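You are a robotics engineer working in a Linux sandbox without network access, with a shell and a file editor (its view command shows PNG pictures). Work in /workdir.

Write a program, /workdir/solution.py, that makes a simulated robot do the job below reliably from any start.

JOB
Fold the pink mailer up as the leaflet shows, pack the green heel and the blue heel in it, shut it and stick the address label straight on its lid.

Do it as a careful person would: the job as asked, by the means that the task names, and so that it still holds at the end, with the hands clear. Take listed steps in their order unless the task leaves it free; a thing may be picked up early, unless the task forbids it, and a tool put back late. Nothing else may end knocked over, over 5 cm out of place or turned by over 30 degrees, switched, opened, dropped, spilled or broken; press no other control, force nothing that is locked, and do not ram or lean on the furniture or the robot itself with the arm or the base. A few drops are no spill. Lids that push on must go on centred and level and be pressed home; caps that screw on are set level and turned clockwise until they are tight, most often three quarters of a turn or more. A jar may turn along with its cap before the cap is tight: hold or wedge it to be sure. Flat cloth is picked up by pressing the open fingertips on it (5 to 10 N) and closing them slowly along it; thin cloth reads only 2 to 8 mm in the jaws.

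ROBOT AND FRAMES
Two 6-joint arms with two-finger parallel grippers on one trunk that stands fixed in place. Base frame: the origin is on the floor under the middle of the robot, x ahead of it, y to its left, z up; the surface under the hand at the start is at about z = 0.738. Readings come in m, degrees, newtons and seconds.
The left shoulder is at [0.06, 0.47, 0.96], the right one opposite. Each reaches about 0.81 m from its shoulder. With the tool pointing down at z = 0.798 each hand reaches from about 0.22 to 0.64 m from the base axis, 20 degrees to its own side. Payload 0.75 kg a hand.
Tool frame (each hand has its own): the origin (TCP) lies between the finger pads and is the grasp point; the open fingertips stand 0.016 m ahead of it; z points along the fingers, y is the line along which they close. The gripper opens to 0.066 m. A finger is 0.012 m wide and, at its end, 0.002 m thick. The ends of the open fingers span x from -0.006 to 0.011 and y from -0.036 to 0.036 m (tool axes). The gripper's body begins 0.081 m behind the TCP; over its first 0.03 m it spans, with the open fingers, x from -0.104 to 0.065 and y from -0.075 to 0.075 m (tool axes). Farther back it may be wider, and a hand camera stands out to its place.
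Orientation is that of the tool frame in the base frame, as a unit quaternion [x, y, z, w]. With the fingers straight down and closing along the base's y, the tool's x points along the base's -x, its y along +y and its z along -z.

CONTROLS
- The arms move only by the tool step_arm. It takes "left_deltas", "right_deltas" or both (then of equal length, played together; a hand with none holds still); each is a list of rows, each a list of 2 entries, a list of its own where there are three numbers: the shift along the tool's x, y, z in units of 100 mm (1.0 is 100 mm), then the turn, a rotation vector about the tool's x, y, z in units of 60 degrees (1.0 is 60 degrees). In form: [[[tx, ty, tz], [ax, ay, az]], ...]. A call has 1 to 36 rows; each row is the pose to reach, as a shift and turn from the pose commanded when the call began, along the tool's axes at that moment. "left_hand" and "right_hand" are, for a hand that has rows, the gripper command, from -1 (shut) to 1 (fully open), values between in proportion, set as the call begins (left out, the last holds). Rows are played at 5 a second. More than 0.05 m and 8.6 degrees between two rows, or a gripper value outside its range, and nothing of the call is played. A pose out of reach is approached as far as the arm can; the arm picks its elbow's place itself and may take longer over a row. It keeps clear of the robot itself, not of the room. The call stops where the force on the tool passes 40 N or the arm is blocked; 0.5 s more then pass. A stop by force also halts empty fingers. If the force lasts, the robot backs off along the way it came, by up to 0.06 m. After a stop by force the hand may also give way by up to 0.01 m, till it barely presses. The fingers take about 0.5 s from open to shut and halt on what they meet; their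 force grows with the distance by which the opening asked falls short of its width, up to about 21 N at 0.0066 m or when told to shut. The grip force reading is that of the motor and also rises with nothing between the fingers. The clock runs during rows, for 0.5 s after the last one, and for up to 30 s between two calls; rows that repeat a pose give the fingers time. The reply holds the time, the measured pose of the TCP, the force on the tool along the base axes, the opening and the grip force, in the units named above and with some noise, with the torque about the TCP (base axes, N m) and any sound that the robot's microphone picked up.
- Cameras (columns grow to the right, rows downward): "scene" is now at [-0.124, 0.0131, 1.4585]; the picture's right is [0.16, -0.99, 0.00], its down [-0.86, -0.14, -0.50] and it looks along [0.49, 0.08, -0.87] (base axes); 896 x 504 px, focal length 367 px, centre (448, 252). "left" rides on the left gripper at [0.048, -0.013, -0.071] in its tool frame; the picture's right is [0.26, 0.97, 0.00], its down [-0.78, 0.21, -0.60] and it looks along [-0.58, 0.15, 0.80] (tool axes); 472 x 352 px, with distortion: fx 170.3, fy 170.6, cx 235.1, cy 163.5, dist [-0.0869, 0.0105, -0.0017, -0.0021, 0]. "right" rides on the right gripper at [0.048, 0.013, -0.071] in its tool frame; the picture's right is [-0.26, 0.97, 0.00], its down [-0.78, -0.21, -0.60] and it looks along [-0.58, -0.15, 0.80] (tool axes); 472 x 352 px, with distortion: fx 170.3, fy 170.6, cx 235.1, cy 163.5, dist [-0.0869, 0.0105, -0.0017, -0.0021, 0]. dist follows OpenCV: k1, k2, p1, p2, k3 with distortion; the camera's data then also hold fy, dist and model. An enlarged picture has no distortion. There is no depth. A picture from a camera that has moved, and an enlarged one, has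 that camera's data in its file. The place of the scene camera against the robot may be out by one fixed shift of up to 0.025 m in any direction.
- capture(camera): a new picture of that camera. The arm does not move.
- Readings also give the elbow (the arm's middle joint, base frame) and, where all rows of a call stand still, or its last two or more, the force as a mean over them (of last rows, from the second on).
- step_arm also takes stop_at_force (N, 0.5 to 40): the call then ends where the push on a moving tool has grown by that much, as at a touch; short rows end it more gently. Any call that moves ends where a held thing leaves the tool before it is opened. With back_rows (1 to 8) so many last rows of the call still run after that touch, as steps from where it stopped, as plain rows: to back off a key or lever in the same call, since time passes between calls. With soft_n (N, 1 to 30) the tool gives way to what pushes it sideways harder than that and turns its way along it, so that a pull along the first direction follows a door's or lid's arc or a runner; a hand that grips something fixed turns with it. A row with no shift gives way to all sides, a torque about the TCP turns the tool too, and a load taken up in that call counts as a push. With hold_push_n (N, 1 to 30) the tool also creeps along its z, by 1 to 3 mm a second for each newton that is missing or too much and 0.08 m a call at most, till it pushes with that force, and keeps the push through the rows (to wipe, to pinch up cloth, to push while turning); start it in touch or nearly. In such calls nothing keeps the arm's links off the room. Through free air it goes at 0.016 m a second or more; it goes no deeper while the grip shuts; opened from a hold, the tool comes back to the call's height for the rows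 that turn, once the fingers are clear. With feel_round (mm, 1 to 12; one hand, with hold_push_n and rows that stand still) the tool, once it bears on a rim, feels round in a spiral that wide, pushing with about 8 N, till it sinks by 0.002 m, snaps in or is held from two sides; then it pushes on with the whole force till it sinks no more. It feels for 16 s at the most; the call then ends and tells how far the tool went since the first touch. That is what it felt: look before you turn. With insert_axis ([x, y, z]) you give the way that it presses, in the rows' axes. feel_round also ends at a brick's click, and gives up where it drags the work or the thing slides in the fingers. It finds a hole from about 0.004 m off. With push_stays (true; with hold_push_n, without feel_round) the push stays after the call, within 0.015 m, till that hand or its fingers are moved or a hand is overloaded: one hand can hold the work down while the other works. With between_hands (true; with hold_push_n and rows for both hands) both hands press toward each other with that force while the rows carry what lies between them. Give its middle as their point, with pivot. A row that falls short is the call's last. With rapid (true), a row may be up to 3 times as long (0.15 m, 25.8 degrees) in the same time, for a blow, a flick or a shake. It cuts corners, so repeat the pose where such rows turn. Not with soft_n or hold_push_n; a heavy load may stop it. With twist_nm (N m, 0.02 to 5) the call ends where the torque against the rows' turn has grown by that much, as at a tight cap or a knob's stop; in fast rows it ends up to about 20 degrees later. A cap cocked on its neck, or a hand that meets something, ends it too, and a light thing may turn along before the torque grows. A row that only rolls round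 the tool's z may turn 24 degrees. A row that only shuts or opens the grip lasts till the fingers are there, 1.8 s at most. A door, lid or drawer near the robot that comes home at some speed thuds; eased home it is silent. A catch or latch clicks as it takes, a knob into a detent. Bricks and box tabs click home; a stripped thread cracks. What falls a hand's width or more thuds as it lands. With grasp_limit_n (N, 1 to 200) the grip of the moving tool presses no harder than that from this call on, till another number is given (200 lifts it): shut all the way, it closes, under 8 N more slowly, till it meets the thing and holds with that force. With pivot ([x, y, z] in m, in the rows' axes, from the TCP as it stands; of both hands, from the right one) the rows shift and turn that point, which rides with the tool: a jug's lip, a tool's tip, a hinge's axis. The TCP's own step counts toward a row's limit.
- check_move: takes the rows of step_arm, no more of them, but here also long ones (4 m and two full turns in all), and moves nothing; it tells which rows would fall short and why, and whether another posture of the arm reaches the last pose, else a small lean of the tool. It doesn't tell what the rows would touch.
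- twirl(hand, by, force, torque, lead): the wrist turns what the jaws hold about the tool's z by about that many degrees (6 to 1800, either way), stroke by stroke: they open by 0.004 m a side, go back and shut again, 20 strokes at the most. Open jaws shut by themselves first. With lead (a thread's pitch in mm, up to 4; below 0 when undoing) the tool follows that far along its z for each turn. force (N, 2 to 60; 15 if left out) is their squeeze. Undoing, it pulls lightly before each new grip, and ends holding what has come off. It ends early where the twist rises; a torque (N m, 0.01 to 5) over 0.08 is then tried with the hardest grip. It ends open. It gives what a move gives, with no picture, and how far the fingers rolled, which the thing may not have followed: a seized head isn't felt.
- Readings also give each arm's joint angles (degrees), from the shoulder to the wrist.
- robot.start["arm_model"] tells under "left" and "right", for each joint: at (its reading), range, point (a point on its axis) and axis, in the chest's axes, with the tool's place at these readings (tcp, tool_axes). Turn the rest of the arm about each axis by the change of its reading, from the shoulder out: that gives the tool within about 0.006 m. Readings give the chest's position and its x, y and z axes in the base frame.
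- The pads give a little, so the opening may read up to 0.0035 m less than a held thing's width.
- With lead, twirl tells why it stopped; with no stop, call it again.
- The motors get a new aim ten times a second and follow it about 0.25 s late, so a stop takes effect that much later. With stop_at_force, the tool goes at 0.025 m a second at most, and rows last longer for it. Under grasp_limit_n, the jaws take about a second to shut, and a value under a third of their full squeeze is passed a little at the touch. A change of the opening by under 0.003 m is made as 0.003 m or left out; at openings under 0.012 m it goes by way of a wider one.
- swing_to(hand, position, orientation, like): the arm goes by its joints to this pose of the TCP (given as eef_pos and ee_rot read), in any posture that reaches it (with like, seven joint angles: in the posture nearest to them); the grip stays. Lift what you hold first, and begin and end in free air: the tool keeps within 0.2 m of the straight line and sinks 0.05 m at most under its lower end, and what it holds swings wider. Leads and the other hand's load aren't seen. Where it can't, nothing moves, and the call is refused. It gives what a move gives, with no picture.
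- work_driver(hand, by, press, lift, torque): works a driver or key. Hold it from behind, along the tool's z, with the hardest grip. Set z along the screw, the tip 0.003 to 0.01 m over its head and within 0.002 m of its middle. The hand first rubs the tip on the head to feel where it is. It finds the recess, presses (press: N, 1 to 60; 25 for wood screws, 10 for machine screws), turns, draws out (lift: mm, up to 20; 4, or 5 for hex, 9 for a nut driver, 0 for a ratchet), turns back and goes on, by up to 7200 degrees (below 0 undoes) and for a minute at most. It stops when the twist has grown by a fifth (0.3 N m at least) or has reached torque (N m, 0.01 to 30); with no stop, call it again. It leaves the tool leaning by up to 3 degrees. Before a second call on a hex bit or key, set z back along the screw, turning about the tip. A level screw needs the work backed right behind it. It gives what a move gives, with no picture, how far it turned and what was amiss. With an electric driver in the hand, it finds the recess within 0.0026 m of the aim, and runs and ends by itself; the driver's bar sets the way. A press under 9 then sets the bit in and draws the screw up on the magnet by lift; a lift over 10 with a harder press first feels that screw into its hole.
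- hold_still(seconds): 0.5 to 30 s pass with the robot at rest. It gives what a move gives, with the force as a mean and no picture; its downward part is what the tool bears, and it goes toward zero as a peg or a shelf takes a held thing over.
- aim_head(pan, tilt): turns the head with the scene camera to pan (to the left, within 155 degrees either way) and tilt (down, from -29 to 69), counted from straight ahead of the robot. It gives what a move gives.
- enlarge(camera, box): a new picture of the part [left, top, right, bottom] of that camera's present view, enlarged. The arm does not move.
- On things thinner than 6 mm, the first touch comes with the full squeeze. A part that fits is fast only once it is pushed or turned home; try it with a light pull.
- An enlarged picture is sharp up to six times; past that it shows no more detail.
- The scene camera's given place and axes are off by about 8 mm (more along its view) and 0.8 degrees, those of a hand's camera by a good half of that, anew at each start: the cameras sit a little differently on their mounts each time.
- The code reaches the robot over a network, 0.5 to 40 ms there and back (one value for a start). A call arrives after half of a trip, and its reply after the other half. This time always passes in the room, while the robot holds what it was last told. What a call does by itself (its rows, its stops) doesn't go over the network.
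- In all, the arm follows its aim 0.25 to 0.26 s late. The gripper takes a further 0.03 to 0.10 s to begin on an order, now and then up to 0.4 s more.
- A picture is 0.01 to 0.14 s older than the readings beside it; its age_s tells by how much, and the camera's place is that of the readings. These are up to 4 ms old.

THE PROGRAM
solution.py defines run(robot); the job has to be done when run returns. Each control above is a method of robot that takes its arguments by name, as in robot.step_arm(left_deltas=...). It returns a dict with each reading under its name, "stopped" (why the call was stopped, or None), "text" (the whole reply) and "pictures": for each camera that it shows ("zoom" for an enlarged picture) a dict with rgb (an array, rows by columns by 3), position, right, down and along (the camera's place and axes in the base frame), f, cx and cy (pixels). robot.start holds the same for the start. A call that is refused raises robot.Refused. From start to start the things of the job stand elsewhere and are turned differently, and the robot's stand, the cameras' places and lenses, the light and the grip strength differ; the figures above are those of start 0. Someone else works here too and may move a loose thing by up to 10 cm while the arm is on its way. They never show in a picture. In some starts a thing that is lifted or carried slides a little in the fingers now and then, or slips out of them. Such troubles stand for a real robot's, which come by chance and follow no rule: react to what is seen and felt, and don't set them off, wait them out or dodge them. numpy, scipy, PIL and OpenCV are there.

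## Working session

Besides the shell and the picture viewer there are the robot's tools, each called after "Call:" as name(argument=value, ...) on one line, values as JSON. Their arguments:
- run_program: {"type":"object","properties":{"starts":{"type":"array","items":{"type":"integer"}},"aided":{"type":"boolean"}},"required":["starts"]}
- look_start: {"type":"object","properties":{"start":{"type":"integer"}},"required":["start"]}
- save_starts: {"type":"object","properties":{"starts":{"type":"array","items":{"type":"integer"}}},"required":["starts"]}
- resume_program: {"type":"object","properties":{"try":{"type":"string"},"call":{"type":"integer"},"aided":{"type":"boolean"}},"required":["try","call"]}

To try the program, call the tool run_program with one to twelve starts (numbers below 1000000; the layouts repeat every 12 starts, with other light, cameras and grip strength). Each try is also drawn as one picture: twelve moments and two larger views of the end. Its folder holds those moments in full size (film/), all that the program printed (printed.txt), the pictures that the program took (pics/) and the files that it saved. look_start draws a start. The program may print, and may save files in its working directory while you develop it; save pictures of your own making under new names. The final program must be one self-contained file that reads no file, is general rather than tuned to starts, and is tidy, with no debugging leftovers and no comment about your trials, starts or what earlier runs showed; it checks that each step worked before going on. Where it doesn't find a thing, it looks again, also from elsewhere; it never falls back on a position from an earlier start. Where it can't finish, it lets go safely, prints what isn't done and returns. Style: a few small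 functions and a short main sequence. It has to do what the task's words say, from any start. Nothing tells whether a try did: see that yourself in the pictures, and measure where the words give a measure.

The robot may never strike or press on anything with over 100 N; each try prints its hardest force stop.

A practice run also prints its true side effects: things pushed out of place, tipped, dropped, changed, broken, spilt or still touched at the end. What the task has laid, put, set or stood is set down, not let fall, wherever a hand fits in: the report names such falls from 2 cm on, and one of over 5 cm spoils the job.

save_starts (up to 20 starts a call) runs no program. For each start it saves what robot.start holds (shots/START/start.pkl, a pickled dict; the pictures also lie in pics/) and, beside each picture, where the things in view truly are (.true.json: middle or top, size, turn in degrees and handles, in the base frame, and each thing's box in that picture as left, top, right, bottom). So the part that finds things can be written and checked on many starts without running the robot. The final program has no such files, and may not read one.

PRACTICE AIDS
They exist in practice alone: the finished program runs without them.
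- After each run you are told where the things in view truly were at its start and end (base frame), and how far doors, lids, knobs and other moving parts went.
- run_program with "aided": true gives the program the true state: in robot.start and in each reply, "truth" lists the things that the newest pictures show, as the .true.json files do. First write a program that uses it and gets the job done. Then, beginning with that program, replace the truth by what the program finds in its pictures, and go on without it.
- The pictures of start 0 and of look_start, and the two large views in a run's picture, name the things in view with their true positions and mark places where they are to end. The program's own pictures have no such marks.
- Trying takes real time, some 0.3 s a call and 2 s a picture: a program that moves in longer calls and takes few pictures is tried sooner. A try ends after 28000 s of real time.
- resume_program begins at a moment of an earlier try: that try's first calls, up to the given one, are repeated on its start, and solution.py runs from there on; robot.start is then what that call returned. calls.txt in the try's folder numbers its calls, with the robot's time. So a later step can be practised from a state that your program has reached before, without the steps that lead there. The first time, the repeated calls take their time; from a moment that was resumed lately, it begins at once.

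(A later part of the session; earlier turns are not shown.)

```bash
cd /workdir; wc -l dev/*.py
```

```text
    10 dev/base0.py
    12 dev/build.py
    39 dev/clash.py
   199 dev/d_dev.py
     7 dev/data.py
    65 dev/dry.py
     1 dev/e0.py
     5 dev/e1.py
     9 dev/ed.py
    66 dev/flat.py
    52 dev/kin.py
    18 dev/lay.py
  1779 dev/lib.py
    16 dev/mont.py
   143 dev/p1_math.py
    46 dev/p25_box.py
   199 dev/p2_rig.py
   272 dev/p3_see.py
    93 dev/p55_look.py
   499 dev/p5_moves.py
   319 dev/p6_job.py
    16 dev/plate.py
    16 dev/rect.py
     8 dev/s2.py
    32 dev/servo.py
    14 dev/t1.py
    11 dev/t2.py
     7 dev/t3.py
    16 dev/t4.py
    16 dev/tips.py
     6 dev/x_common.py
  3991 total
```

```bash
cd /workdir/dev; cat p1_math.py p2_rig.py p25_box.py
```

```text
from functools import partial
from itertools import product

import cv2
import numpy as np
from scipy.ndimage import map_coordinates
from scipy.optimize import least_squares
from scipy.spatial.transform import Rotation

inv, norm, rad, deg = np.linalg.inv, np.linalg.norm, np.radians, np.degrees


class Failed(Exception):
    """A step could not be done."""


# ---------------------------------------------------------------- geometry

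def vec(*a):
    return np.array(a, float)


def unit(v):
    return np.asarray(v, float) / norm(v)


def turn(rotvec):
    return cv2.Rodrigues(np.array(rotvec, float))[0]


def rx(a):
    c, s = np.cos(a), np.sin(a)
    return np.array([[1, 0, 0], [0, c, -s], [0, s, c]])


def ry(a):
    c, s = np.cos(a), np.sin(a)
    return np.array([[c, 0, s], [0, 1, 0], [-s, 0, c]])


def rz(a):
    c, s = np.cos(a), np.sin(a)
    return np.array([[c, -s, 0], [s, c, 0], [0, 0, 1]])


def rotvec(M):
    return Rotation.from_matrix(M).as_rotvec()


def pose(p=(0, 0, 0), M=np.eye(3)):
    T = np.eye(4)
    T[:3, :3], T[:3, 3] = M, p
    return T


def small(x):
    """The pose made of a shift and a rotation vector."""
    return pose(x[:3], turn(x[3:6]))


def apply(T, points):
    return points @ T[:3, :3].T + T[:3, 3]


def axes(z, y):
    """Tool axes with the fingers along z, closing as nearly as may be along y."""
    z = unit(z)
    y = unit(y - z * (z @ y))
    return np.column_stack([np.cross(y, z), y, z])


def blend(A, B, t):
    return pose(A[:3, 3] * (1 - t) + B[:3, 3] * t, A[:3, :3] @ turn(t * rotvec(A[:3, :3].T @ B[:3, :3])))


def steps(A, B, step, degrees=6):
    angle = deg(norm(rotvec(A[:3, :3].T @ B[:3, :3])))
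    return int(np.ceil(max(norm(A[:3, 3] - B[:3, 3]) / step, angle / degrees, 1)))


def line(A, B, step=0.03):
    n = steps(A, B, step)
    return [blend(A, B, (i + 1) / n) for i in range(n)]


# ---------------------------------------------------------------- arms

SIDE = {'left': -1, 'right': 1}
TOOL = np.array([[0, 0, 1], [0, 1, 0], [-1, 0, 0.]])
TIP = pose((0.0035, 0, 0.016))
LIMITS = rad([[-175, 175], [-104, 70], [18, 175], [-175, 175], [-105, 126], [-175, 175]])


def shoulder(side):
    return vec(0.06, -0.47 * side, 0.96)


def links(side, q):
    """The tool's pose, and a point and a direction of each joint's axis."""
    p, waist = shoulder(side), rz(side * q[0])
    upper = waist @ ry(q[1])
    fore = upper @ ry(q[2] - np.pi / 2)
    roll = fore @ rx(side * q[3])
    hand = roll @ ry(q[4])
    elbow = p + upper @ vec(0.06, 0, 0.3)
    wrist = elbow + 0.3 * fore[:, 0]
    T = pose(wrist + 0.2 * hand[:, 0], hand @ rx(side * q[5]) @ TOOL)
    return T, np.array([p, p, elbow, wrist, wrist, wrist]), np.array(
        [side * waist[:, 2], upper[:, 1], fore[:, 1], side * fore[:, 0], roll[:, 1], side * hand[:, 0]])


def fk(side, q):
    return links(side, q)[0]


def ik(side, T, near):
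    w = T[:3, 3] - 0.2 * T[:3, 2] - shoulder(side)
    a, bend = np.hypot(0.06, 0.3), np.arctan2(0.06, 0.3)
    d = np.clip(norm(w), 0.05, a + 0.2999)
    waist = np.arctan2(w[1], w[0])
    q1 = np.arctan2(np.hypot(w[0], w[1]), w[2]) - np.arccos((a * a + d * d - 0.09) / (2 * a * d)) - bend
    q2 = np.pi - np.arccos((a * a + 0.09 - d * d) / (0.6 * a)) + bend
    N = (rz(waist) @ ry(q1 + q2 - np.pi / 2)).T @ T[:3, :3] @ TOOL.T
    both = [vec(side * waist, q1, q2, side * np.arctan2(k * N[1, 0], -k * N[2, 0]),
                k * np.arccos(np.clip(N[0, 0], -1, 1)), side * np.arctan2(k * N[0, 1], k * N[0, 2])) for k in (1, -1)]
    return min(both, key=lambda q: abs(q[3] - near[3]) + abs(q[4] - near[4]))


def slack(q):
    """Degrees left to the nearest joint limit."""
    return deg(min((q - LIMITS[:, 0]).min(), (LIMITS[:, 1] - q).min()))


def jacobian(side, q):
    T, points, dirs = links(side, q)
    return np.cross(dirs, apply(T, TIP[:3, 3]) - points).T


def weight(side, q):
    """The torque of the arm's own weight at each joint."""
    T, points, dirs = links(side, q)
    masses = [(1, points[2], 0.7), (2, points[3], 0.7), (5, T[:3, 3] - 0.11 * T[:3, 2] - 0.01 * T[:3, 0], 0.7)]
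    return sum(np.cross(dirs, p - points)[:, 2] * -9.81 * m * (np.arange(6) <= last) for last, p, m in masses)


# How far each joint rests off its command: fixed sag, sag per load, friction, friction per load.
SERVO = rad([[0, 0.2, 0, 0, 0, 0], [0, 0.14, 0.12, 0.2, 0.2, 0], [0.17, 0.7, 0.4, 0.2, 0.25, 0.2], [0, 0.047, 0.04, 0, 0, 0]])
GIVE = rad([0.3, 0.14, 0.13, 1.15, 0.45, 0])


class Arm:
    """One arm: how its readings relate to the truth, and how it trails its command."""
    adrift = False

    def __init__(self, name):
        self.name, self.side = name, SIDE[name]
        self.error = np.zeros(18)
        self.servo = SERVO.copy()
        self.offset, self.push = np.zeros(3), np.zeros(3)
        self.command = self.goal = self.aim = self.q = self.width = None
        self.way = np.zeros(6)

    def base(self, error):
        return pose(shoulder(self.side)) @ small(error[6:12]) @ pose(-shoulder(self.side))

    def tool(self, q, error):
        return self.base(error) @ fk(self.side, q + error[:6])

    def tip(self, q=None):
        """The true pose of the point midway between the fingertips."""
        return self.tool(self.q if q is None else q, self.error) @ TIP

    def posture(self, tip):
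        """Joint angles for a tip pose, with the wrist the way round that leaves the most room."""
        T = inv(self.base(self.error)) @ tip @ inv(TIP)
        both = [ik(self.side, T, vec(0, 0, 0, 0, k * 9, 0)) - self.error[:6] for k in (1, -1)]
        return min(both, key=lambda q: abs(q[3]) + 0.3 * abs(q[5]) + 9 * (slack(np.r_[q[:2], 1, q[3:]]) < 12))

    def follow(self, tip, near):
        """The joints close to near that put the tip in place; its direction gives way at a limit or a straight wrist."""
        q, base = near.copy(), self.base(self.error)
        target = inv(base) @ tip
        for _ in range(12):
            T, points, dirs = links(self.side, q + self.error[:6])
            T = T @ TIP
            over = np.clip(q, LIMITS[:, 0] + 0.07, LIMITS[:, 1] - 0.07) - q
            J = np.vstack([np.cross(dirs, T[:3, 3] - points).T * 200, dirs.T, np.eye(6) * 0.08, np.diag(over != 0) * 3])
            e = np.r_[(target[:3, 3] - T[:3, 3]) * 200, rotvec(target[:3, :3] @ T[:3, :3].T), (near - q) * 0.08, over * 3]
            step = np.linalg.lstsq(J, e, rcond=None)[0]
            q += step * min(1, 0.3 / (abs(step).max() + 1e-9))
            if abs(step).max() < 2e-4:
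                break
        return q

    def order(self, q, way):
        """The pose to command so that the joints come to q, moving in the directions way."""
        return fk(self.side, q - (self.servo * self.loads(q, way)).sum(0) + GIVE * (self.push @ jacobian(self.side, q)))

    def loads(self, q, way):
        torque = weight(self.side, q)
        return np.array([np.ones(6), torque, -way, -way * abs(torque)])

    def rows(self, commands):
        moves = [inv(self.command) @ T for T in commands]
        self.command = commands[-1]
        return [[(D[:3, 3] * 10).tolist(), (rotvec(D[:3, :3]) * 3 / np.pi).tolist()] for D in moves]


class Rig:
    """The robot, moved by true fingertip poses."""

    def __init__(self, robot):
        self.robot = robot
        self.left, self.right = Arm('left'), Arm('right')
        self.arms = (self.left, self.right)
        self.sizes = {name: picture['rgb'].shape[1::-1] for name, picture in robot.start.get('pictures', {}).items()}
        self.clicks, self.angles, self.eye, self.backdrop, self.box = 0, {}, None, None, None
        self.note(robot.start)

    def note(self, reply):
        self.reply = reply
        self.clicks += reply['text'].count('click')
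        for arm in self.arms:
            if arm.name + '_eef_pos' in reply:
                read = np.delete(rad(reply[arm.name + '_joint angles']), 2)
                M = Rotation.from_quat(reply[arm.name + '_ee_rot']).as_matrix()
                arm.q = ik(arm.side, pose(reply[arm.name + '_eef_pos'], M), read)
                arm.width, arm.squeeze = reply[arm.name + '_width'], reply[arm.name + '_grip_force']
                arm.force = vec(*reply[arm.name + '_ft_force'])
        return reply

    def swing(self, arm, q):
        arm.command, arm.aim, arm.goal = arm.order(q, np.zeros(6)), q, arm.tip(q)
        arm.offset, arm.adrift = np.zeros(3), False
        self.note(self.robot.swing_to(
            hand=arm.name, position=arm.command[:3, 3].tolist(), like=np.insert(deg(q), 2, 0).tolist(),
            orientation=Rotation.from_matrix(arm.command[:3, :3]).as_quat().tolist()))

    def send(self, plans, grips=None, force=200):
        """Plays joint paths, {arm: (joints, ways)}, of equal length."""
        orders = {arm: [arm.command] for arm in plans}
        for row in zip(*([arm.order(*step) for step in zip(*plan)] for arm, plan in plans.items())):
            n = max(steps(done[-1], T, 0.045, 8) for done, T in zip(orders.values(), row))
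            for done, T in zip(orders.values(), row):
                done += [blend(done[-1], T, (i + 1) / n) for i in range(n)]
        for i in range(1, len(done), 36):
            call = {arm.name + '_deltas': arm.rows(done[i:i + 36]) for arm, done in orders.items()}
            call.update({arm.name + '_hand': float(np.clip(w / 0.033 - 1, -1, 1)) for arm, w in (grips or {}).items()})
            reply = self.note(self.robot.step_arm(**call, **({'grasp_limit_n': force} if grips else {})))
            self.trace(plans, reply)
            if reply['stopped'] or 'out of reach' in reply['text']:
                for arm in self.arms:
                    arm.command, arm.adrift = fk(arm.side, arm.q), True
                if 'left the tool' in reply['text'] and all(norm(self.miss(arm)) < 0.03 for arm in plans):
                    return self.send({arm: ([arm.aim] * 2, [arm.way] * 2) for arm in self.arms})
                self.halt()
                raise Failed(reply['stopped'] or 'a pose was out of reach')

    def halt(self):
        """Gives up the moves that were under way."""
        for arm in self.arms:
            arm.command, arm.aim, arm.goal, arm.adrift = fk(arm.side, arm.q), arm.q, arm.tip(), True
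            arm.push, arm.offset = np.zeros(3), np.zeros(3)

    def trace(self, plans, reply):
        pass

    def play(self, paths, grips=None, rest=1, spare=12):
        """Runs the tips along paths, {arm: poses}; a hand may be turned off its pose by spare degrees."""
        routes = {}
        for arm, path in paths.items():
            routes[arm] = [arm.aim]
            for T in path:
                q = arm.follow(pose(arm.offset) @ T, routes[arm][-1])
                if slack(q) < -2 or norm(rotvec(arm.tip(q)[:3, :3].T @ T[:3, :3])) > rad(spare):
                    raise Failed(f'the {arm.name} hand cannot reach {T[:3, 3].round(3)} {deg(q).round()}')
                routes[arm].append(q)
            arm.goal = path[-1]
        self.run({arm: route[1:] for arm, route in routes.items()}, grips, rest)

    def run(self, routes, grips=None, rest=1):
        count, plans = max(map(len, routes.values())) + rest, {}
        for arm, route in routes.items():
            joints, ways = route + route[-1:] * (count - len(route)), []
            for q in joints:
                arm.way, arm.aim = np.clip(arm.way + (q - arm.aim) / rad(0.05), -1, 1), q
                ways.append(arm.way)
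            plans[arm] = (joints, ways)
        self.send(plans, grips)

    def travel(self, arm, T, grip=None):
        """A free move, even in the joints."""
        arm.offset = np.zeros(3)
        if arm.adrift:
            self.swing(arm, arm.aim)
        q = arm.follow(T, arm.posture(T))
        n = int(max(steps(arm.goal, T, 0.028), deg(abs(q - arm.aim).max()) / 6) * 1.2) + 1
        arm.goal = T
        self.run({arm: list(np.linspace(arm.aim, q, n + 1)[1:])}, None if grip is None else {arm: grip})

    def go(self, arm, *poses, step=0.03, grip=None, rest=1, spare=12):
        path = [arm.goal]
        for T in poses:
            path += line(path[-1], T, step)
        self.play({arm: path[1:]}, None if grip is None else {arm: grip}, rest, spare)

    def grip(self, arm, width, rows=4, force=200):
        self.send({arm: ([arm.aim] * rows, [arm.way] * rows)}, {arm: width}, force)

    def other(self, arm):
        return self.left if arm is self.right else self.right

    def fingertip(self, arm, finger=0):
        return apply(inv(self.box) @ arm.tip(), vec(0, finger * arm.width / 2, 0)) * 1000

    def miss(self, arm):
        return arm.tip()[:3, 3] - arm.goal[:3, 3]

    def settle(self, arm, within=0.0008):
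        """Takes out what friction has left of the way, in free air."""
        for _ in range(4):
            if norm(self.miss(arm)) < within:
                break
            arm.offset = arm.offset - 0.8 * self.miss(arm)
            self.play({arm: [arm.goal]})

    def picture(self, camera, box):
        self.reply = self.robot.enlarge(camera=camera, box=[int(b) for b in box])
        return View(self.reply['pictures']['zoom'])

    def scene(self, points):
        """An enlarged scene picture that takes in these points."""
        pixels = np.clip(self.eye.project(points), 0, self.sizes['scene'])
        view = self.picture('scene', (*pixels.min(0), *pixels.max(0)))
        view.camera = self.eye.camera
        return view

    def from_hand(self, arm):
        view = self.picture(arm.name, (0, 0, *self.sizes[arm.name]))
        view.mount = inv(fk(arm.side, arm.q)) @ view.camera
        view.camera = arm.tool(arm.q, arm.error) @ small(arm.error[12:]) @ view.mount
        return view


# ---------------------------------------------------------------- the mailer
# Its frame is in mm: the origin is on the table under the floor's middle, x to the right, y toward the lid.

X, Y, Z = np.eye(3)
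# Each panel: the panel it hangs on, a point of its crease, the way it sticks out, its outline on the right half.
MIDDLE_PANELS = {
    'floor': (None, (0, 0), Y, [(88.3, -54), (88.3, 54)]),
    'front': ('floor', (0, -54), -Y, [(85, -54), (85, -114), (13, -114)]),
    'back': ('floor', (0, 54), Y, [(85, 54), (85, 115.3)]),
    'lid': ('back', (0, 115.3), Y, [(77, 115.3), (77, 220)]),
    'tuck': ('lid', (0, 220), Y, [(72.2, 220), (72.2, 252), (70.5, 260.4), (65.8, 267.6), (58.6, 272.3), (50.2, 274)])}
SIDE_PANELS = {
    'front ear': ('front', (85, 0), [(85, -112.5), (109, -110.5), (134, -96.3), (134, -60.5), (130, -56.7), (85, -56.7)]),
    'back ear': ('back', (85, 0), [(85, 56.7), (130, 56.7), (134, 60.5), (134, 96.3), (109, 110.5), (85, 112.5)]),
    'outer': ('floor', (88.3, 0), [(88.3, -55.3), (149.2, -55.3), (149.2, 55.3), (88.3, 55.3)]),
    'top': ('outer', (149.2, 0), [(149.2, -51.5), (156, -51.2), (156, 51.2), (149.2, 51.5)]),
    'inner': ('top', (156, 0), [(156, -51.2), (214, -48), (214, 48), (156, 51.2)]),
    'wing': ('lid', (77, 0), [(77, 117), (87, 119), (95, 123), (105, 131), (115, 142.5), (128.3, 162), (128.3, 194.5), (77, 213)])}


def panel_table():
    """Every panel, named as (kind, side), with its parent, crease, outward way and corners."""
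    table = {}
    for kind, (parent, crease, out, half) in MIDDLE_PANELS.items():
        corners = half + [(-x, y) for x, y in half[::-1]]
        table[kind, 0] = (parent and (parent, 0), vec(*crease, 1.5), out, np.array([(*p, 1.5) for p in corners]))
    for side in (-1, 1):
        for kind, (parent, crease, corners) in SIDE_PANELS.items():
            table[kind, side] = ((parent, side * (parent in SIDE_PANELS)), vec(side * crease[0], 0, 1.5), side * X,
                                 np.array([(side * x, y, 1.5) for x, y in corners]))
    return table


PANELS = panel_table()
FRONT, BACK, LID, TUCK = (('front', 0), ('back', 0), ('lid', 0), ('tuck', 0))


def folded(angles):
    """Where each panel of the flat blank goes when its creases stand at these angles."""
    places = {None: np.eye(4)}
    for name, (parent, crease, out, _) in PANELS.items():
        M = turn(np.cross(out, Z) * rad(angles.get(name, 0)))
        places[name] = places[parent] @ pose(crease - M @ crease, M)
    return places
```

```bash
cd /workdir/dev; cat p3_see.py p55_look.py
```

```text
# ---------------------------------------------------------------- pictures

class View:
    """An undistorted picture with its camera's pose."""

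    def __init__(self, picture):
        self.rgb = np.asarray(picture['rgb'], np.float32)
        self.f, self.centre = picture['f'], vec(picture['cx'], picture['cy'])
        U, _, V = np.linalg.svd(np.column_stack([picture['right'], picture['down'], picture['along']]))
        self.camera = pose(picture['position'], U @ V)

    def pixels(self, points):
        """Where points given in the camera's frame fall."""
        return points[..., :2] / np.maximum(points[..., 2:], 1e-3) * self.f + self.centre

    def project(self, points):
        return self.pixels(apply(inv(self.camera), points))

    def on_level(self, pixels, z):
        """Where the rays through these pixels meet the level z."""
        rays = np.c_[(pixels - self.centre) / self.f, np.ones(len(pixels))] @ self.camera[:3, :3].T
        return self.camera[:3, 3] + rays * (z - self.camera[2, 3]) / np.minimum(rays[:, 2:], -1e-3)

    def within(self, points):
        mask = np.zeros(self.rgb.shape[:2], np.uint8)
        fill(mask, self.project(points), 1)
        return mask > 0

    def votes(self, backdrop=None):
        """For each pixel, 1 if it is pinker or far brighter than the table, -1 if not, near 0 if it tells nothing.

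        In front of the leaflet, only what differs from the backdrop picture counts as card.
        """
        rgb, shown = cv2.GaussianBlur(self.rgb, (0, 0), 0.8), self.within(SHOWN)
        red, green, blue = cv2.split(rgb)
        lit = (red > 0.3 * np.percentile(red[shown], 97)) & (red > 0.8 * blue)
        pink, bright = (layer - np.percentile(layer[lit & shown], 35) for layer in (pinkness(rgb), np.log(green + blue + 30)))
        vote = 50 * pink + 10 * np.maximum(bright - 0.2, 0)
        if backdrop:
            was, behind = cv2.GaussianBlur(backdrop.rgb, (0, 0), 0.8), self.within(BEHIND)
            pinker = pinkness(rgb) - np.minimum(pinkness(was), np.percentile(pinkness(was)[behind], 75))
            vote, shown = np.where(behind, np.minimum(50 * pinker, abs(rgb - was).max(2) / 6), vote), shown | behind
        return np.where(lit, np.clip(vote - 2.2, -1, 1), -0.2) * shown


def pinkness(rgb):
    return rgb @ np.float32([1, -2, 1]) / (rgb.sum(2) + 30)


def fill(image, pixels, value):
    cv2.fillConvexPoly(image, cv2.convexHull(np.int32(np.clip(pixels, -9000, 9000) * 16)), value, shift=4)


# The table as the scene camera sees it, between the robot's plate and the leaflets.
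SHOWN = np.array([(0.18, -0.3, 0.835), (0.18, 0.52, 0.835), (0.55, 0.58, 0.738), (0.55, -0.3, 0.738)])
BEHIND = np.array([(x, y, 0.738) for x in (0.55, 0.9) for y in (-0.3, 0.58)])
HALF_OUTLINE = [
    [(13, -114), (85, -114), (85, -112.5), (109, -110.5), (134, -96.3), (134, -60.5), (130, -56.7)],
    [(132, -55.3), (149.2, -55.3), (149.2, -51.5), (214, -48), (214, -39)], [(214, -18), (214, 18)],
    [(214, 39), (214, 48), (149.2, 51.5), (149.2, 55.3), (132, 55.3)],
    [(130, 56.7), (134, 60.5), (134, 96.3), (109, 110.5), (85, 112.5)],
    [(87, 119), (95, 123), (105, 131), (115, 142.5), (128.3, 162), (128.3, 194.5), (77, 213), (77, 220), (72.2, 220),
     (72.2, 252), (70.5, 260.4), (65.8, 267.6), (58.6, 272.3), (50.2, 274), (0, 274)],
    [(79.3, 17), (79.3, 39), (83.7, 39), (83.7, 17)], [(79.3, -39), (79.3, -17), (83.7, -17), (83.7, -39)]]


def outline():
    """Points along the flat blank's cut edges, and their outward normals."""
    points, normals = [], []
    for chain in HALF_OUTLINE:
        for a, b in zip(np.array(chain), np.array(chain[1:])):
            n, t = int(norm(b - a) / 3), unit(b - a)
            for k in range(n if n > 1 else 0):
                x, y = a + (b - a) * (k + 0.5) / n
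                points += [(x, y, 3), (-x, y, 3)]
                normals += [(t[1], -t[0], 0), (-t[1], -t[0], 0)]
    return np.array(points) / 1000, np.array(normals)


def fit_flat(view, T, reaches=(40, 25, 14, 8, 5, 3, 3)):
    """Refines the flat blank's pose T in the camera's frame; also gives the share of edge points that fit."""
    P, N = outline()
    smooth = cv2.GaussianBlur(view.rgb, (0, 0), 1.5)
    light = cv2.GaussianBlur(view.rgb @ np.float32([0.4, 0, 0.6]), (0, 0), 1)
    pink = np.float32(light > 0.55 * np.percentile(light, 95))
    dark = np.float32(smooth.max(2) < 45)
    for reach in reaches:
        C = apply(T, P)
        u = view.pixels(C)
        t = view.pixels(apply(T, P + 1e-4 * np.cross([0, 0, 1], N))) - u
        n = t[:, ::-1] * (1, -1) / (norm(t, axis=1, keepdims=True) + 1e-12)
        n *= np.sign((n * (view.pixels(apply(T, P + 1e-4 * N)) - u)).sum(1))[:, None]
        s = np.arange(-reach - 4, reach + 4.01, 0.5)
        S = u[:, None] + s[None, :, None] * n[:, None]
        v, pk, dk = (map_coordinates(im, [S[..., 1], S[..., 0]], order=1, mode='nearest') for im in (light, pink, dark))
        G = (v[:, 7:-9] - v[:, 9:-7]) * (pk[:, :-16] > 0.5) * (dk[:, 16:] < 0.5)
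        k = np.clip((G * (1 - 0.5 * abs(s[8:-8]) / reach)).argmax(1), 1, G.shape[1] - 2)
        a, b, c = (G[np.arange(len(k)), k + j] for j in (-1, 0, 1))
        found = u + n * (s[8:-8][k] + 0.5 * np.clip(0.5 * (a - c) / np.minimum(a - 2 * b + c, -1e-6), -1, 1))[:, None]
        ok = (C[:, 2] > 0.03) & (u > 5).all(1) & (u < vec(*light.shape[::-1]) - 5).all(1) & (b > 6)
        if ok.sum() < 60:
            return T, 0

        def off(x):
            return ((view.pixels(apply(T @ small(x), P[ok])) - found[ok]) * n[ok]).sum(1)
        fit = least_squares(off, np.zeros(6), loss='cauchy', f_scale=max(0.5, reach / 5), x_scale=[1e-3] * 3 + [1e-2] * 3)
        T = T @ small(fit.x)
    good = (abs(off(np.zeros(6))) < 1).sum()
    return T, good / max(ok.sum(), 200)


def flat_pose(x, y, yaw, z):
    return pose((x, y, z), rz(yaw))


ERROR_SPREAD = np.r_[rad([0.5, 0.5, 0.6, 2, 1.2, 2.5]), [0.005] * 3, rad([0.3] * 3), [0.005] * 3, rad([0.5] * 3)]


def calibrate(rig, sights, box):
    """Fits both arms' errors and the blank's place to sights: (arm, joints, camera mount, blank in camera)."""
    def unpack(x):
        return {arm: x[4 + 18 * i:22 + 18 * i] * ERROR_SPREAD for i, arm in enumerate(rig.arms)}

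    def off(x):
        errors, B, out = unpack(x), flat_pose(*x[:4]), [x[4:] * 0.4]
        for arm, q, mount, seen in sights:
            E = inv(arm.tool(q, errors[arm]) @ small(errors[arm][12:]) @ mount) @ B @ inv(seen)
            out += [E[:3, 3] * 1000, rotvec(E[:3, :3]) * 250]
        return np.concatenate(out)
    start = np.r_[box[:2, 3], np.arctan2(box[1, 0], box[0, 0]), box[2, 3], np.zeros(36)]
    fit = least_squares(off, start, loss='soft_l1', x_scale=np.r_[[0.005] * 4, np.ones(36)])
    for arm, error in unpack(fit.x).items():
        arm.error = error
    return flat_pose(*fit.x[:4]), np.std(fit.fun[36:])


def yaw_of(T):
    return np.arctan2(T[1, 0], T[0, 0])


SLABS = {name: np.vstack([panel[3] - 1.5 * Z, panel[3] + 1.5 * Z]) for name, panel in PANELS.items()}


def sketch(view, box, angles):
    """The picture the mailer would make, with each panel in a number of its own."""
    places, image = folded(angles), np.zeros(view.rgb.shape[:2], np.uint8)
    slabs = [apply(box, apply(places[name], slab) / 1000) for name, slab in SLABS.items()]
    middles = np.array([slab.mean(0) for slab in slabs])
    back = inv(view.camera)
    for k in np.argsort(2 * middles[:, 2] - norm(middles - view.camera[:3, 3], axis=1)):
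        fill(image, view.pixels(apply(back, slabs[k])), int(k) + 1)
    return image


class Likeness:
    """Scores a sketch by how much pink it covers and by how evenly each of its panels is lit."""

    def __init__(self, view, backdrop=None):
        vote = view.votes(backdrop)
        card = np.maximum(vote, 0)
        shade = np.log(view.rgb.sum(2) + 60)
        shade -= np.average(shade, weights=card + 1e-9)
        self.view, self.area = view, card.sum() + 1
        self.sums = [np.r_[0, np.cumsum(layer, dtype=float)] for layer in (vote, card, card * shade)]
        self.card = card

    def __call__(self, box, angles):
        labels = sketch(self.view, box, angles).ravel()
        cuts = np.r_[0, np.flatnonzero(labels[1:] != labels[:-1]) + 1, len(labels)]
        vote, card, shade = (np.bincount(labels[cuts[:-1]], np.diff(total[cuts])) for total in self.sums)
        self.cover = vote[1:].sum() / (np.count_nonzero(labels) + 1)
        return vote[1:].sum() + 2 * (shade ** 2 / (card + 20)).sum()


def climb(score, x, step, finest):
    """Pattern search for a higher score, from steps of the given sizes down to the share finest of them."""
    x, best, share = np.array(x, float), score(x), 1
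    while share >= finest:
        before = x
        for move in (*np.diag(step) * share, None):
            move = x - before if move is None else move
            for sign in (1, -1) if move.any() else ():
                found = best
                while (value := score(x + sign * move)) > best:
                    x, best = x + sign * move, value
                if best > found:
                    break
        if abs((x - before) / step).max() < 1.5 * share:
            share /= 2
    return x, best


def shifted(box, x):
    return box @ pose((x[0] / 1000, x[1] / 1000, 0), rz(rad(x[2])))


def align(likeness, box, angles, finest=0.1):
    x, score = climb(lambda x: likeness(shifted(box, x), angles), np.zeros(3), vec(16, 16, 6), finest)
    return score, shifted(box, x)


def search(likeness, z, angles):
    """Finds the mailer anywhere on the table."""
    view = likeness.view
    points = view.on_level(np.argwhere(cv2.erode(likeness.card, np.ones((5, 5))) > 0.8)[::5, ::-1], z)
    points = points[(points[:, 0] < 0.58) & (points[:, 1] > -0.3)]
    if len(points) < 20:
        raise Failed('the mailer is not in sight')
    guesses = [flat_pose(*np.median(points, 0)[:2], rad(yaw), z) @ pose((0, -0.06, 0)) for yaw in range(0, 360, 20)]
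    _, box = max((align(likeness, box, angles, 1) for box in guesses), key=lambda found: found[0])
    return align(likeness, box, angles)[1]


TURNS = np.array([rz(rad(yaw)) for yaw in range(360)])


def patches(view, mask, z, shapes):
    """Poses on the level z of the things in the mask that have one of these shapes (mm), the likeliest first."""
    found, ways = [], TURNS[::5, :2, 0]
    for contour, shape in product(cv2.findContours(np.uint8(mask), cv2.RETR_LIST, cv2.CHAIN_APPROX_SIMPLE)[0], shapes):
        if cv2.contourArea(hull := cv2.convexHull(contour)) > 200:
            points = view.on_level(hull[:, 0], z)
            ray = points.mean(0) - view.camera[:3, 3]
            reach = (np.c_[ways, ways @ ray[:2] / -ray[2]] @ TURNS @ shape.T).max(2)
            gaps = (1000 * points[:, :2] @ ways.T).max(0) - reach
            middles = gaps @ ways * 2 / len(ways)
            gaps -= middles @ ways.T
            yaw = gaps.std(1).argmin()
            misfit = gaps[yaw].std() + 0.25 * abs(gaps[yaw].mean())
            if misfit < 2.6 and (abs(middles[yaw] - (410, 120)) < (270, 480)).all():
                found.append((misfit, flat_pose(*middles[yaw] / 1000, rad(yaw), z)))
    patches.misfits = sorted(round(m, 2) for m, _ in found)
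    return [T for _, T in sorted(found, key=lambda item: item[0])]


HEEL = np.array([(x, y, 15 + 0.145 * x) for x, y in [(-26.5, -21), (-26.5, 21), *(TURNS[np.r_[-90:91:15], :2, 0] * 22.5 + (4, 0))]])
LABEL = np.array(list(product((-42.5, 42.5), (-35, 35), (0,))))
COLOURS = ('green', 'blue')


def coloured(view, colour):
    red, green, blue = cv2.split(cv2.GaussianBlur(view.rgb, (0, 0), 0.8))
    return green > np.maximum(1.08 * red, blue) + 6 if colour == 'green' else blue > np.maximum(1.2 * red, green) + 10


def heels_in(view, colour, table):
    """A heel's sides may be too dark to show their colour."""
    return patches(view, coloured(view, colour), table, (HEEL, np.vstack([HEEL, HEEL * (1, 1, 0)])))


def labels_in(view, z):
    white = cv2.GaussianBlur(view.rgb, (0, 0), 0.8).min(2)
    for share in (0.72, 0.85, 0.93, 0.6):
        for T in patches(view, white > share * np.percentile(white, 99.5), z, (LABEL,)):
            yield T @ pose(M=rz(np.pi * (T[0, 1] < 0)))


def track(likeness, box, angles, doubtful):
    """Fits the mailer's place and creases to a picture. Doubtful creases are tried at every angle."""
    names, expected = list(angles), vec(*angles.values())

    def score(x):
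        return likeness(shifted(box, x), dict(zip(names, x[3:]))) - 1e-4 * likeness.area * abs(x[3:] - expected).sum()
    box, x = align(likeness, box, angles, 0.2)[1], np.r_[0, 0, 0, expected]
    for _ in range(2):
        for k in (3 + names.index(name) for name in doubtful):
            x = max((np.r_[x[:k], a, x[k + 1:]] for a in (x[k], *range(-16, 125, 8))), key=score)
        x, _ = climb(score, x, np.r_[2, 2, 1, np.full(len(names), 6)], 0.2)
    score(x)
    return shifted(box, x), dict(zip(names, x[3:])), likeness.cover


# ---------------------------------------------------------------- looking

def region(frame, xs, ys, zs):
    return apply(frame, np.array([(x, y, z) for x in xs for y in ys for z in zs]) / 1000)


TABLE = region(np.eye(4), (200, 620), (-300, 620), (738, 820))
BENCH = np.array([(0.24, -0.12, 0.74), (0.3, 0.42, 0.74), (0.52, 0.22, 0.94)])


def viewpoints(arm, box, rng):
    """Varied poses, each in easy reach from the last, from which the hand's camera sees the blank."""
    for _ in range(5000):
        z = rz(rng.uniform(-np.pi, np.pi)) @ ry(rad(rng.uniform(0, 55))) @ -Z
        M = axes(z, Y) @ rz(rng.uniform(-2.5, 2.5))
        p = apply(box, vec(0, 0.05, 0) + rng.uniform(-0.06, 0.06, 3) * (1, 1, 0)) - M @ vec(-0.3, 0, 0.95) * rng.uniform(0.11, 0.2)
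        body = p - 0.13 * z
        if p[2] - box[2, 3] > (0.1 if body[1] > 0.08 else 0.15) and 0.28 < min(p[0], body[0]) and max(p[0], body[0]) < 0.47:
            postures = map(arm.posture, line(arm.goal, pose(p, M))[::-1])
            if all(slack(q) > 8 and q[4] > 0.3 and abs(q[3]) < 1.6 for q in postures):
                yield pose(p, M)


def sight_blank(rig, arm, rng):
    """Measures the blank from nine places with a hand's camera."""
    sights, guess = [], rig.box
    for _, T in zip(range(16), viewpoints(arm, rig.box, rng)):
        rig.go(arm, T, rest=2)
        view = rig.from_hand(arm)
        for shift in sorted(product((0, -30, 30), repeat=2), key=norm):
            seen, share = fit_flat(view, inv(view.camera) @ shifted(guess, (*shift, 0)))
            if share > 0.8:
                sights.append((arm, arm.q, view.mount, seen))
                guess = flat_pose(*(view.camera @ seen)[:2, 3], yaw_of(guess), guess[2, 3])
                break
        rig.mark(f'sight {share:.2f} {shift}')
        if len(sights) == 9:
            break
    rig.go(arm, up(arm.goal, 40))
    rig.travel(arm, rest_pose(arm))
    if len(sights) < 6:
        raise Failed(f'the {arm.name} camera does not find the blank')
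    return sights


def find_blank(rig, z):
    """The flat blank's pose in the scene camera's frame."""
    rig.box = search(Likeness(rig.scene(TABLE)), z, {})
    view = rig.scene(region(rig.box, (-220, 220), (-120, 280), (0,)))
    seen, share = fit_flat(view, inv(view.camera) @ rig.box)
    rig.mark(f'blank {share:.2f}')
    if share < 0.5:
        raise Failed('the blank is not in sight')
    return seen


def survey(rig, rng):
    """Calibrates both arms and the scene camera against the flat blank."""
    for arm in rig.arms:
        rig.swing(arm, arm.posture(rest_pose(arm)))
    rig.robot.aim_head(pan=10, tilt=55)
    rig.eye = View(rig.robot.capture(camera='scene')['pictures']['scene'])
    before = find_blank(rig, TABLE[0, 2])
    box, scatter = calibrate(rig, [sight for arm in rig.arms for sight in sight_blank(rig, arm, rng)], rig.box)
    after = find_blank(rig, TABLE[0, 2])
    rig.box, rig.eye.camera = box, box @ inv(after)
    rig.backdrop = rig.scene(BENCH)
    rig.mark(f'scatter {scatter:.2f} z {box[2, 3]:.4f} moved {norm((after - before)[:3, 3]):.4f}')
    if scatter > 1.2 or norm((after - before)[:2, 3]) > 0.002:
        raise Failed('the views of the blank disagree')


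def look(rig, expected=()):
    """Brings the mailer's place and creases up to date; expected are the angles that a step should have left."""
    rig.angles.update(expected)
    box, angles, cover = rig.track(Likeness(rig.scene(BENCH), rig.backdrop), rig.box, rig.angles, expected)
    if cover < 0.3:
        likeness = Likeness(rig.scene(TABLE))
        box, angles, cover = rig.track(likeness, search(likeness, box[2, 3], rig.angles), rig.angles, rig.angles)
    rig.box, rig.angles = box, angles


def seek(rig, arm, what, find):
    """Looks for a thing with the scene camera, then from several places with a hand's camera."""
    for x, y in ((0, 0), (300, 400), (420, 300), (330, 150)):
        if x:
            rig.travel(arm, hand(np.eye(4), (x, -arm.side * y, 1030), (0, 0), Y), OPEN / 1000)
        for view in (rig.scene(TABLE), rig.from_hand(arm)) if x else (rig.scene(TABLE),):
            for T in find(view):
                return T
    raise Failed(f'{what} is not in sight')
```

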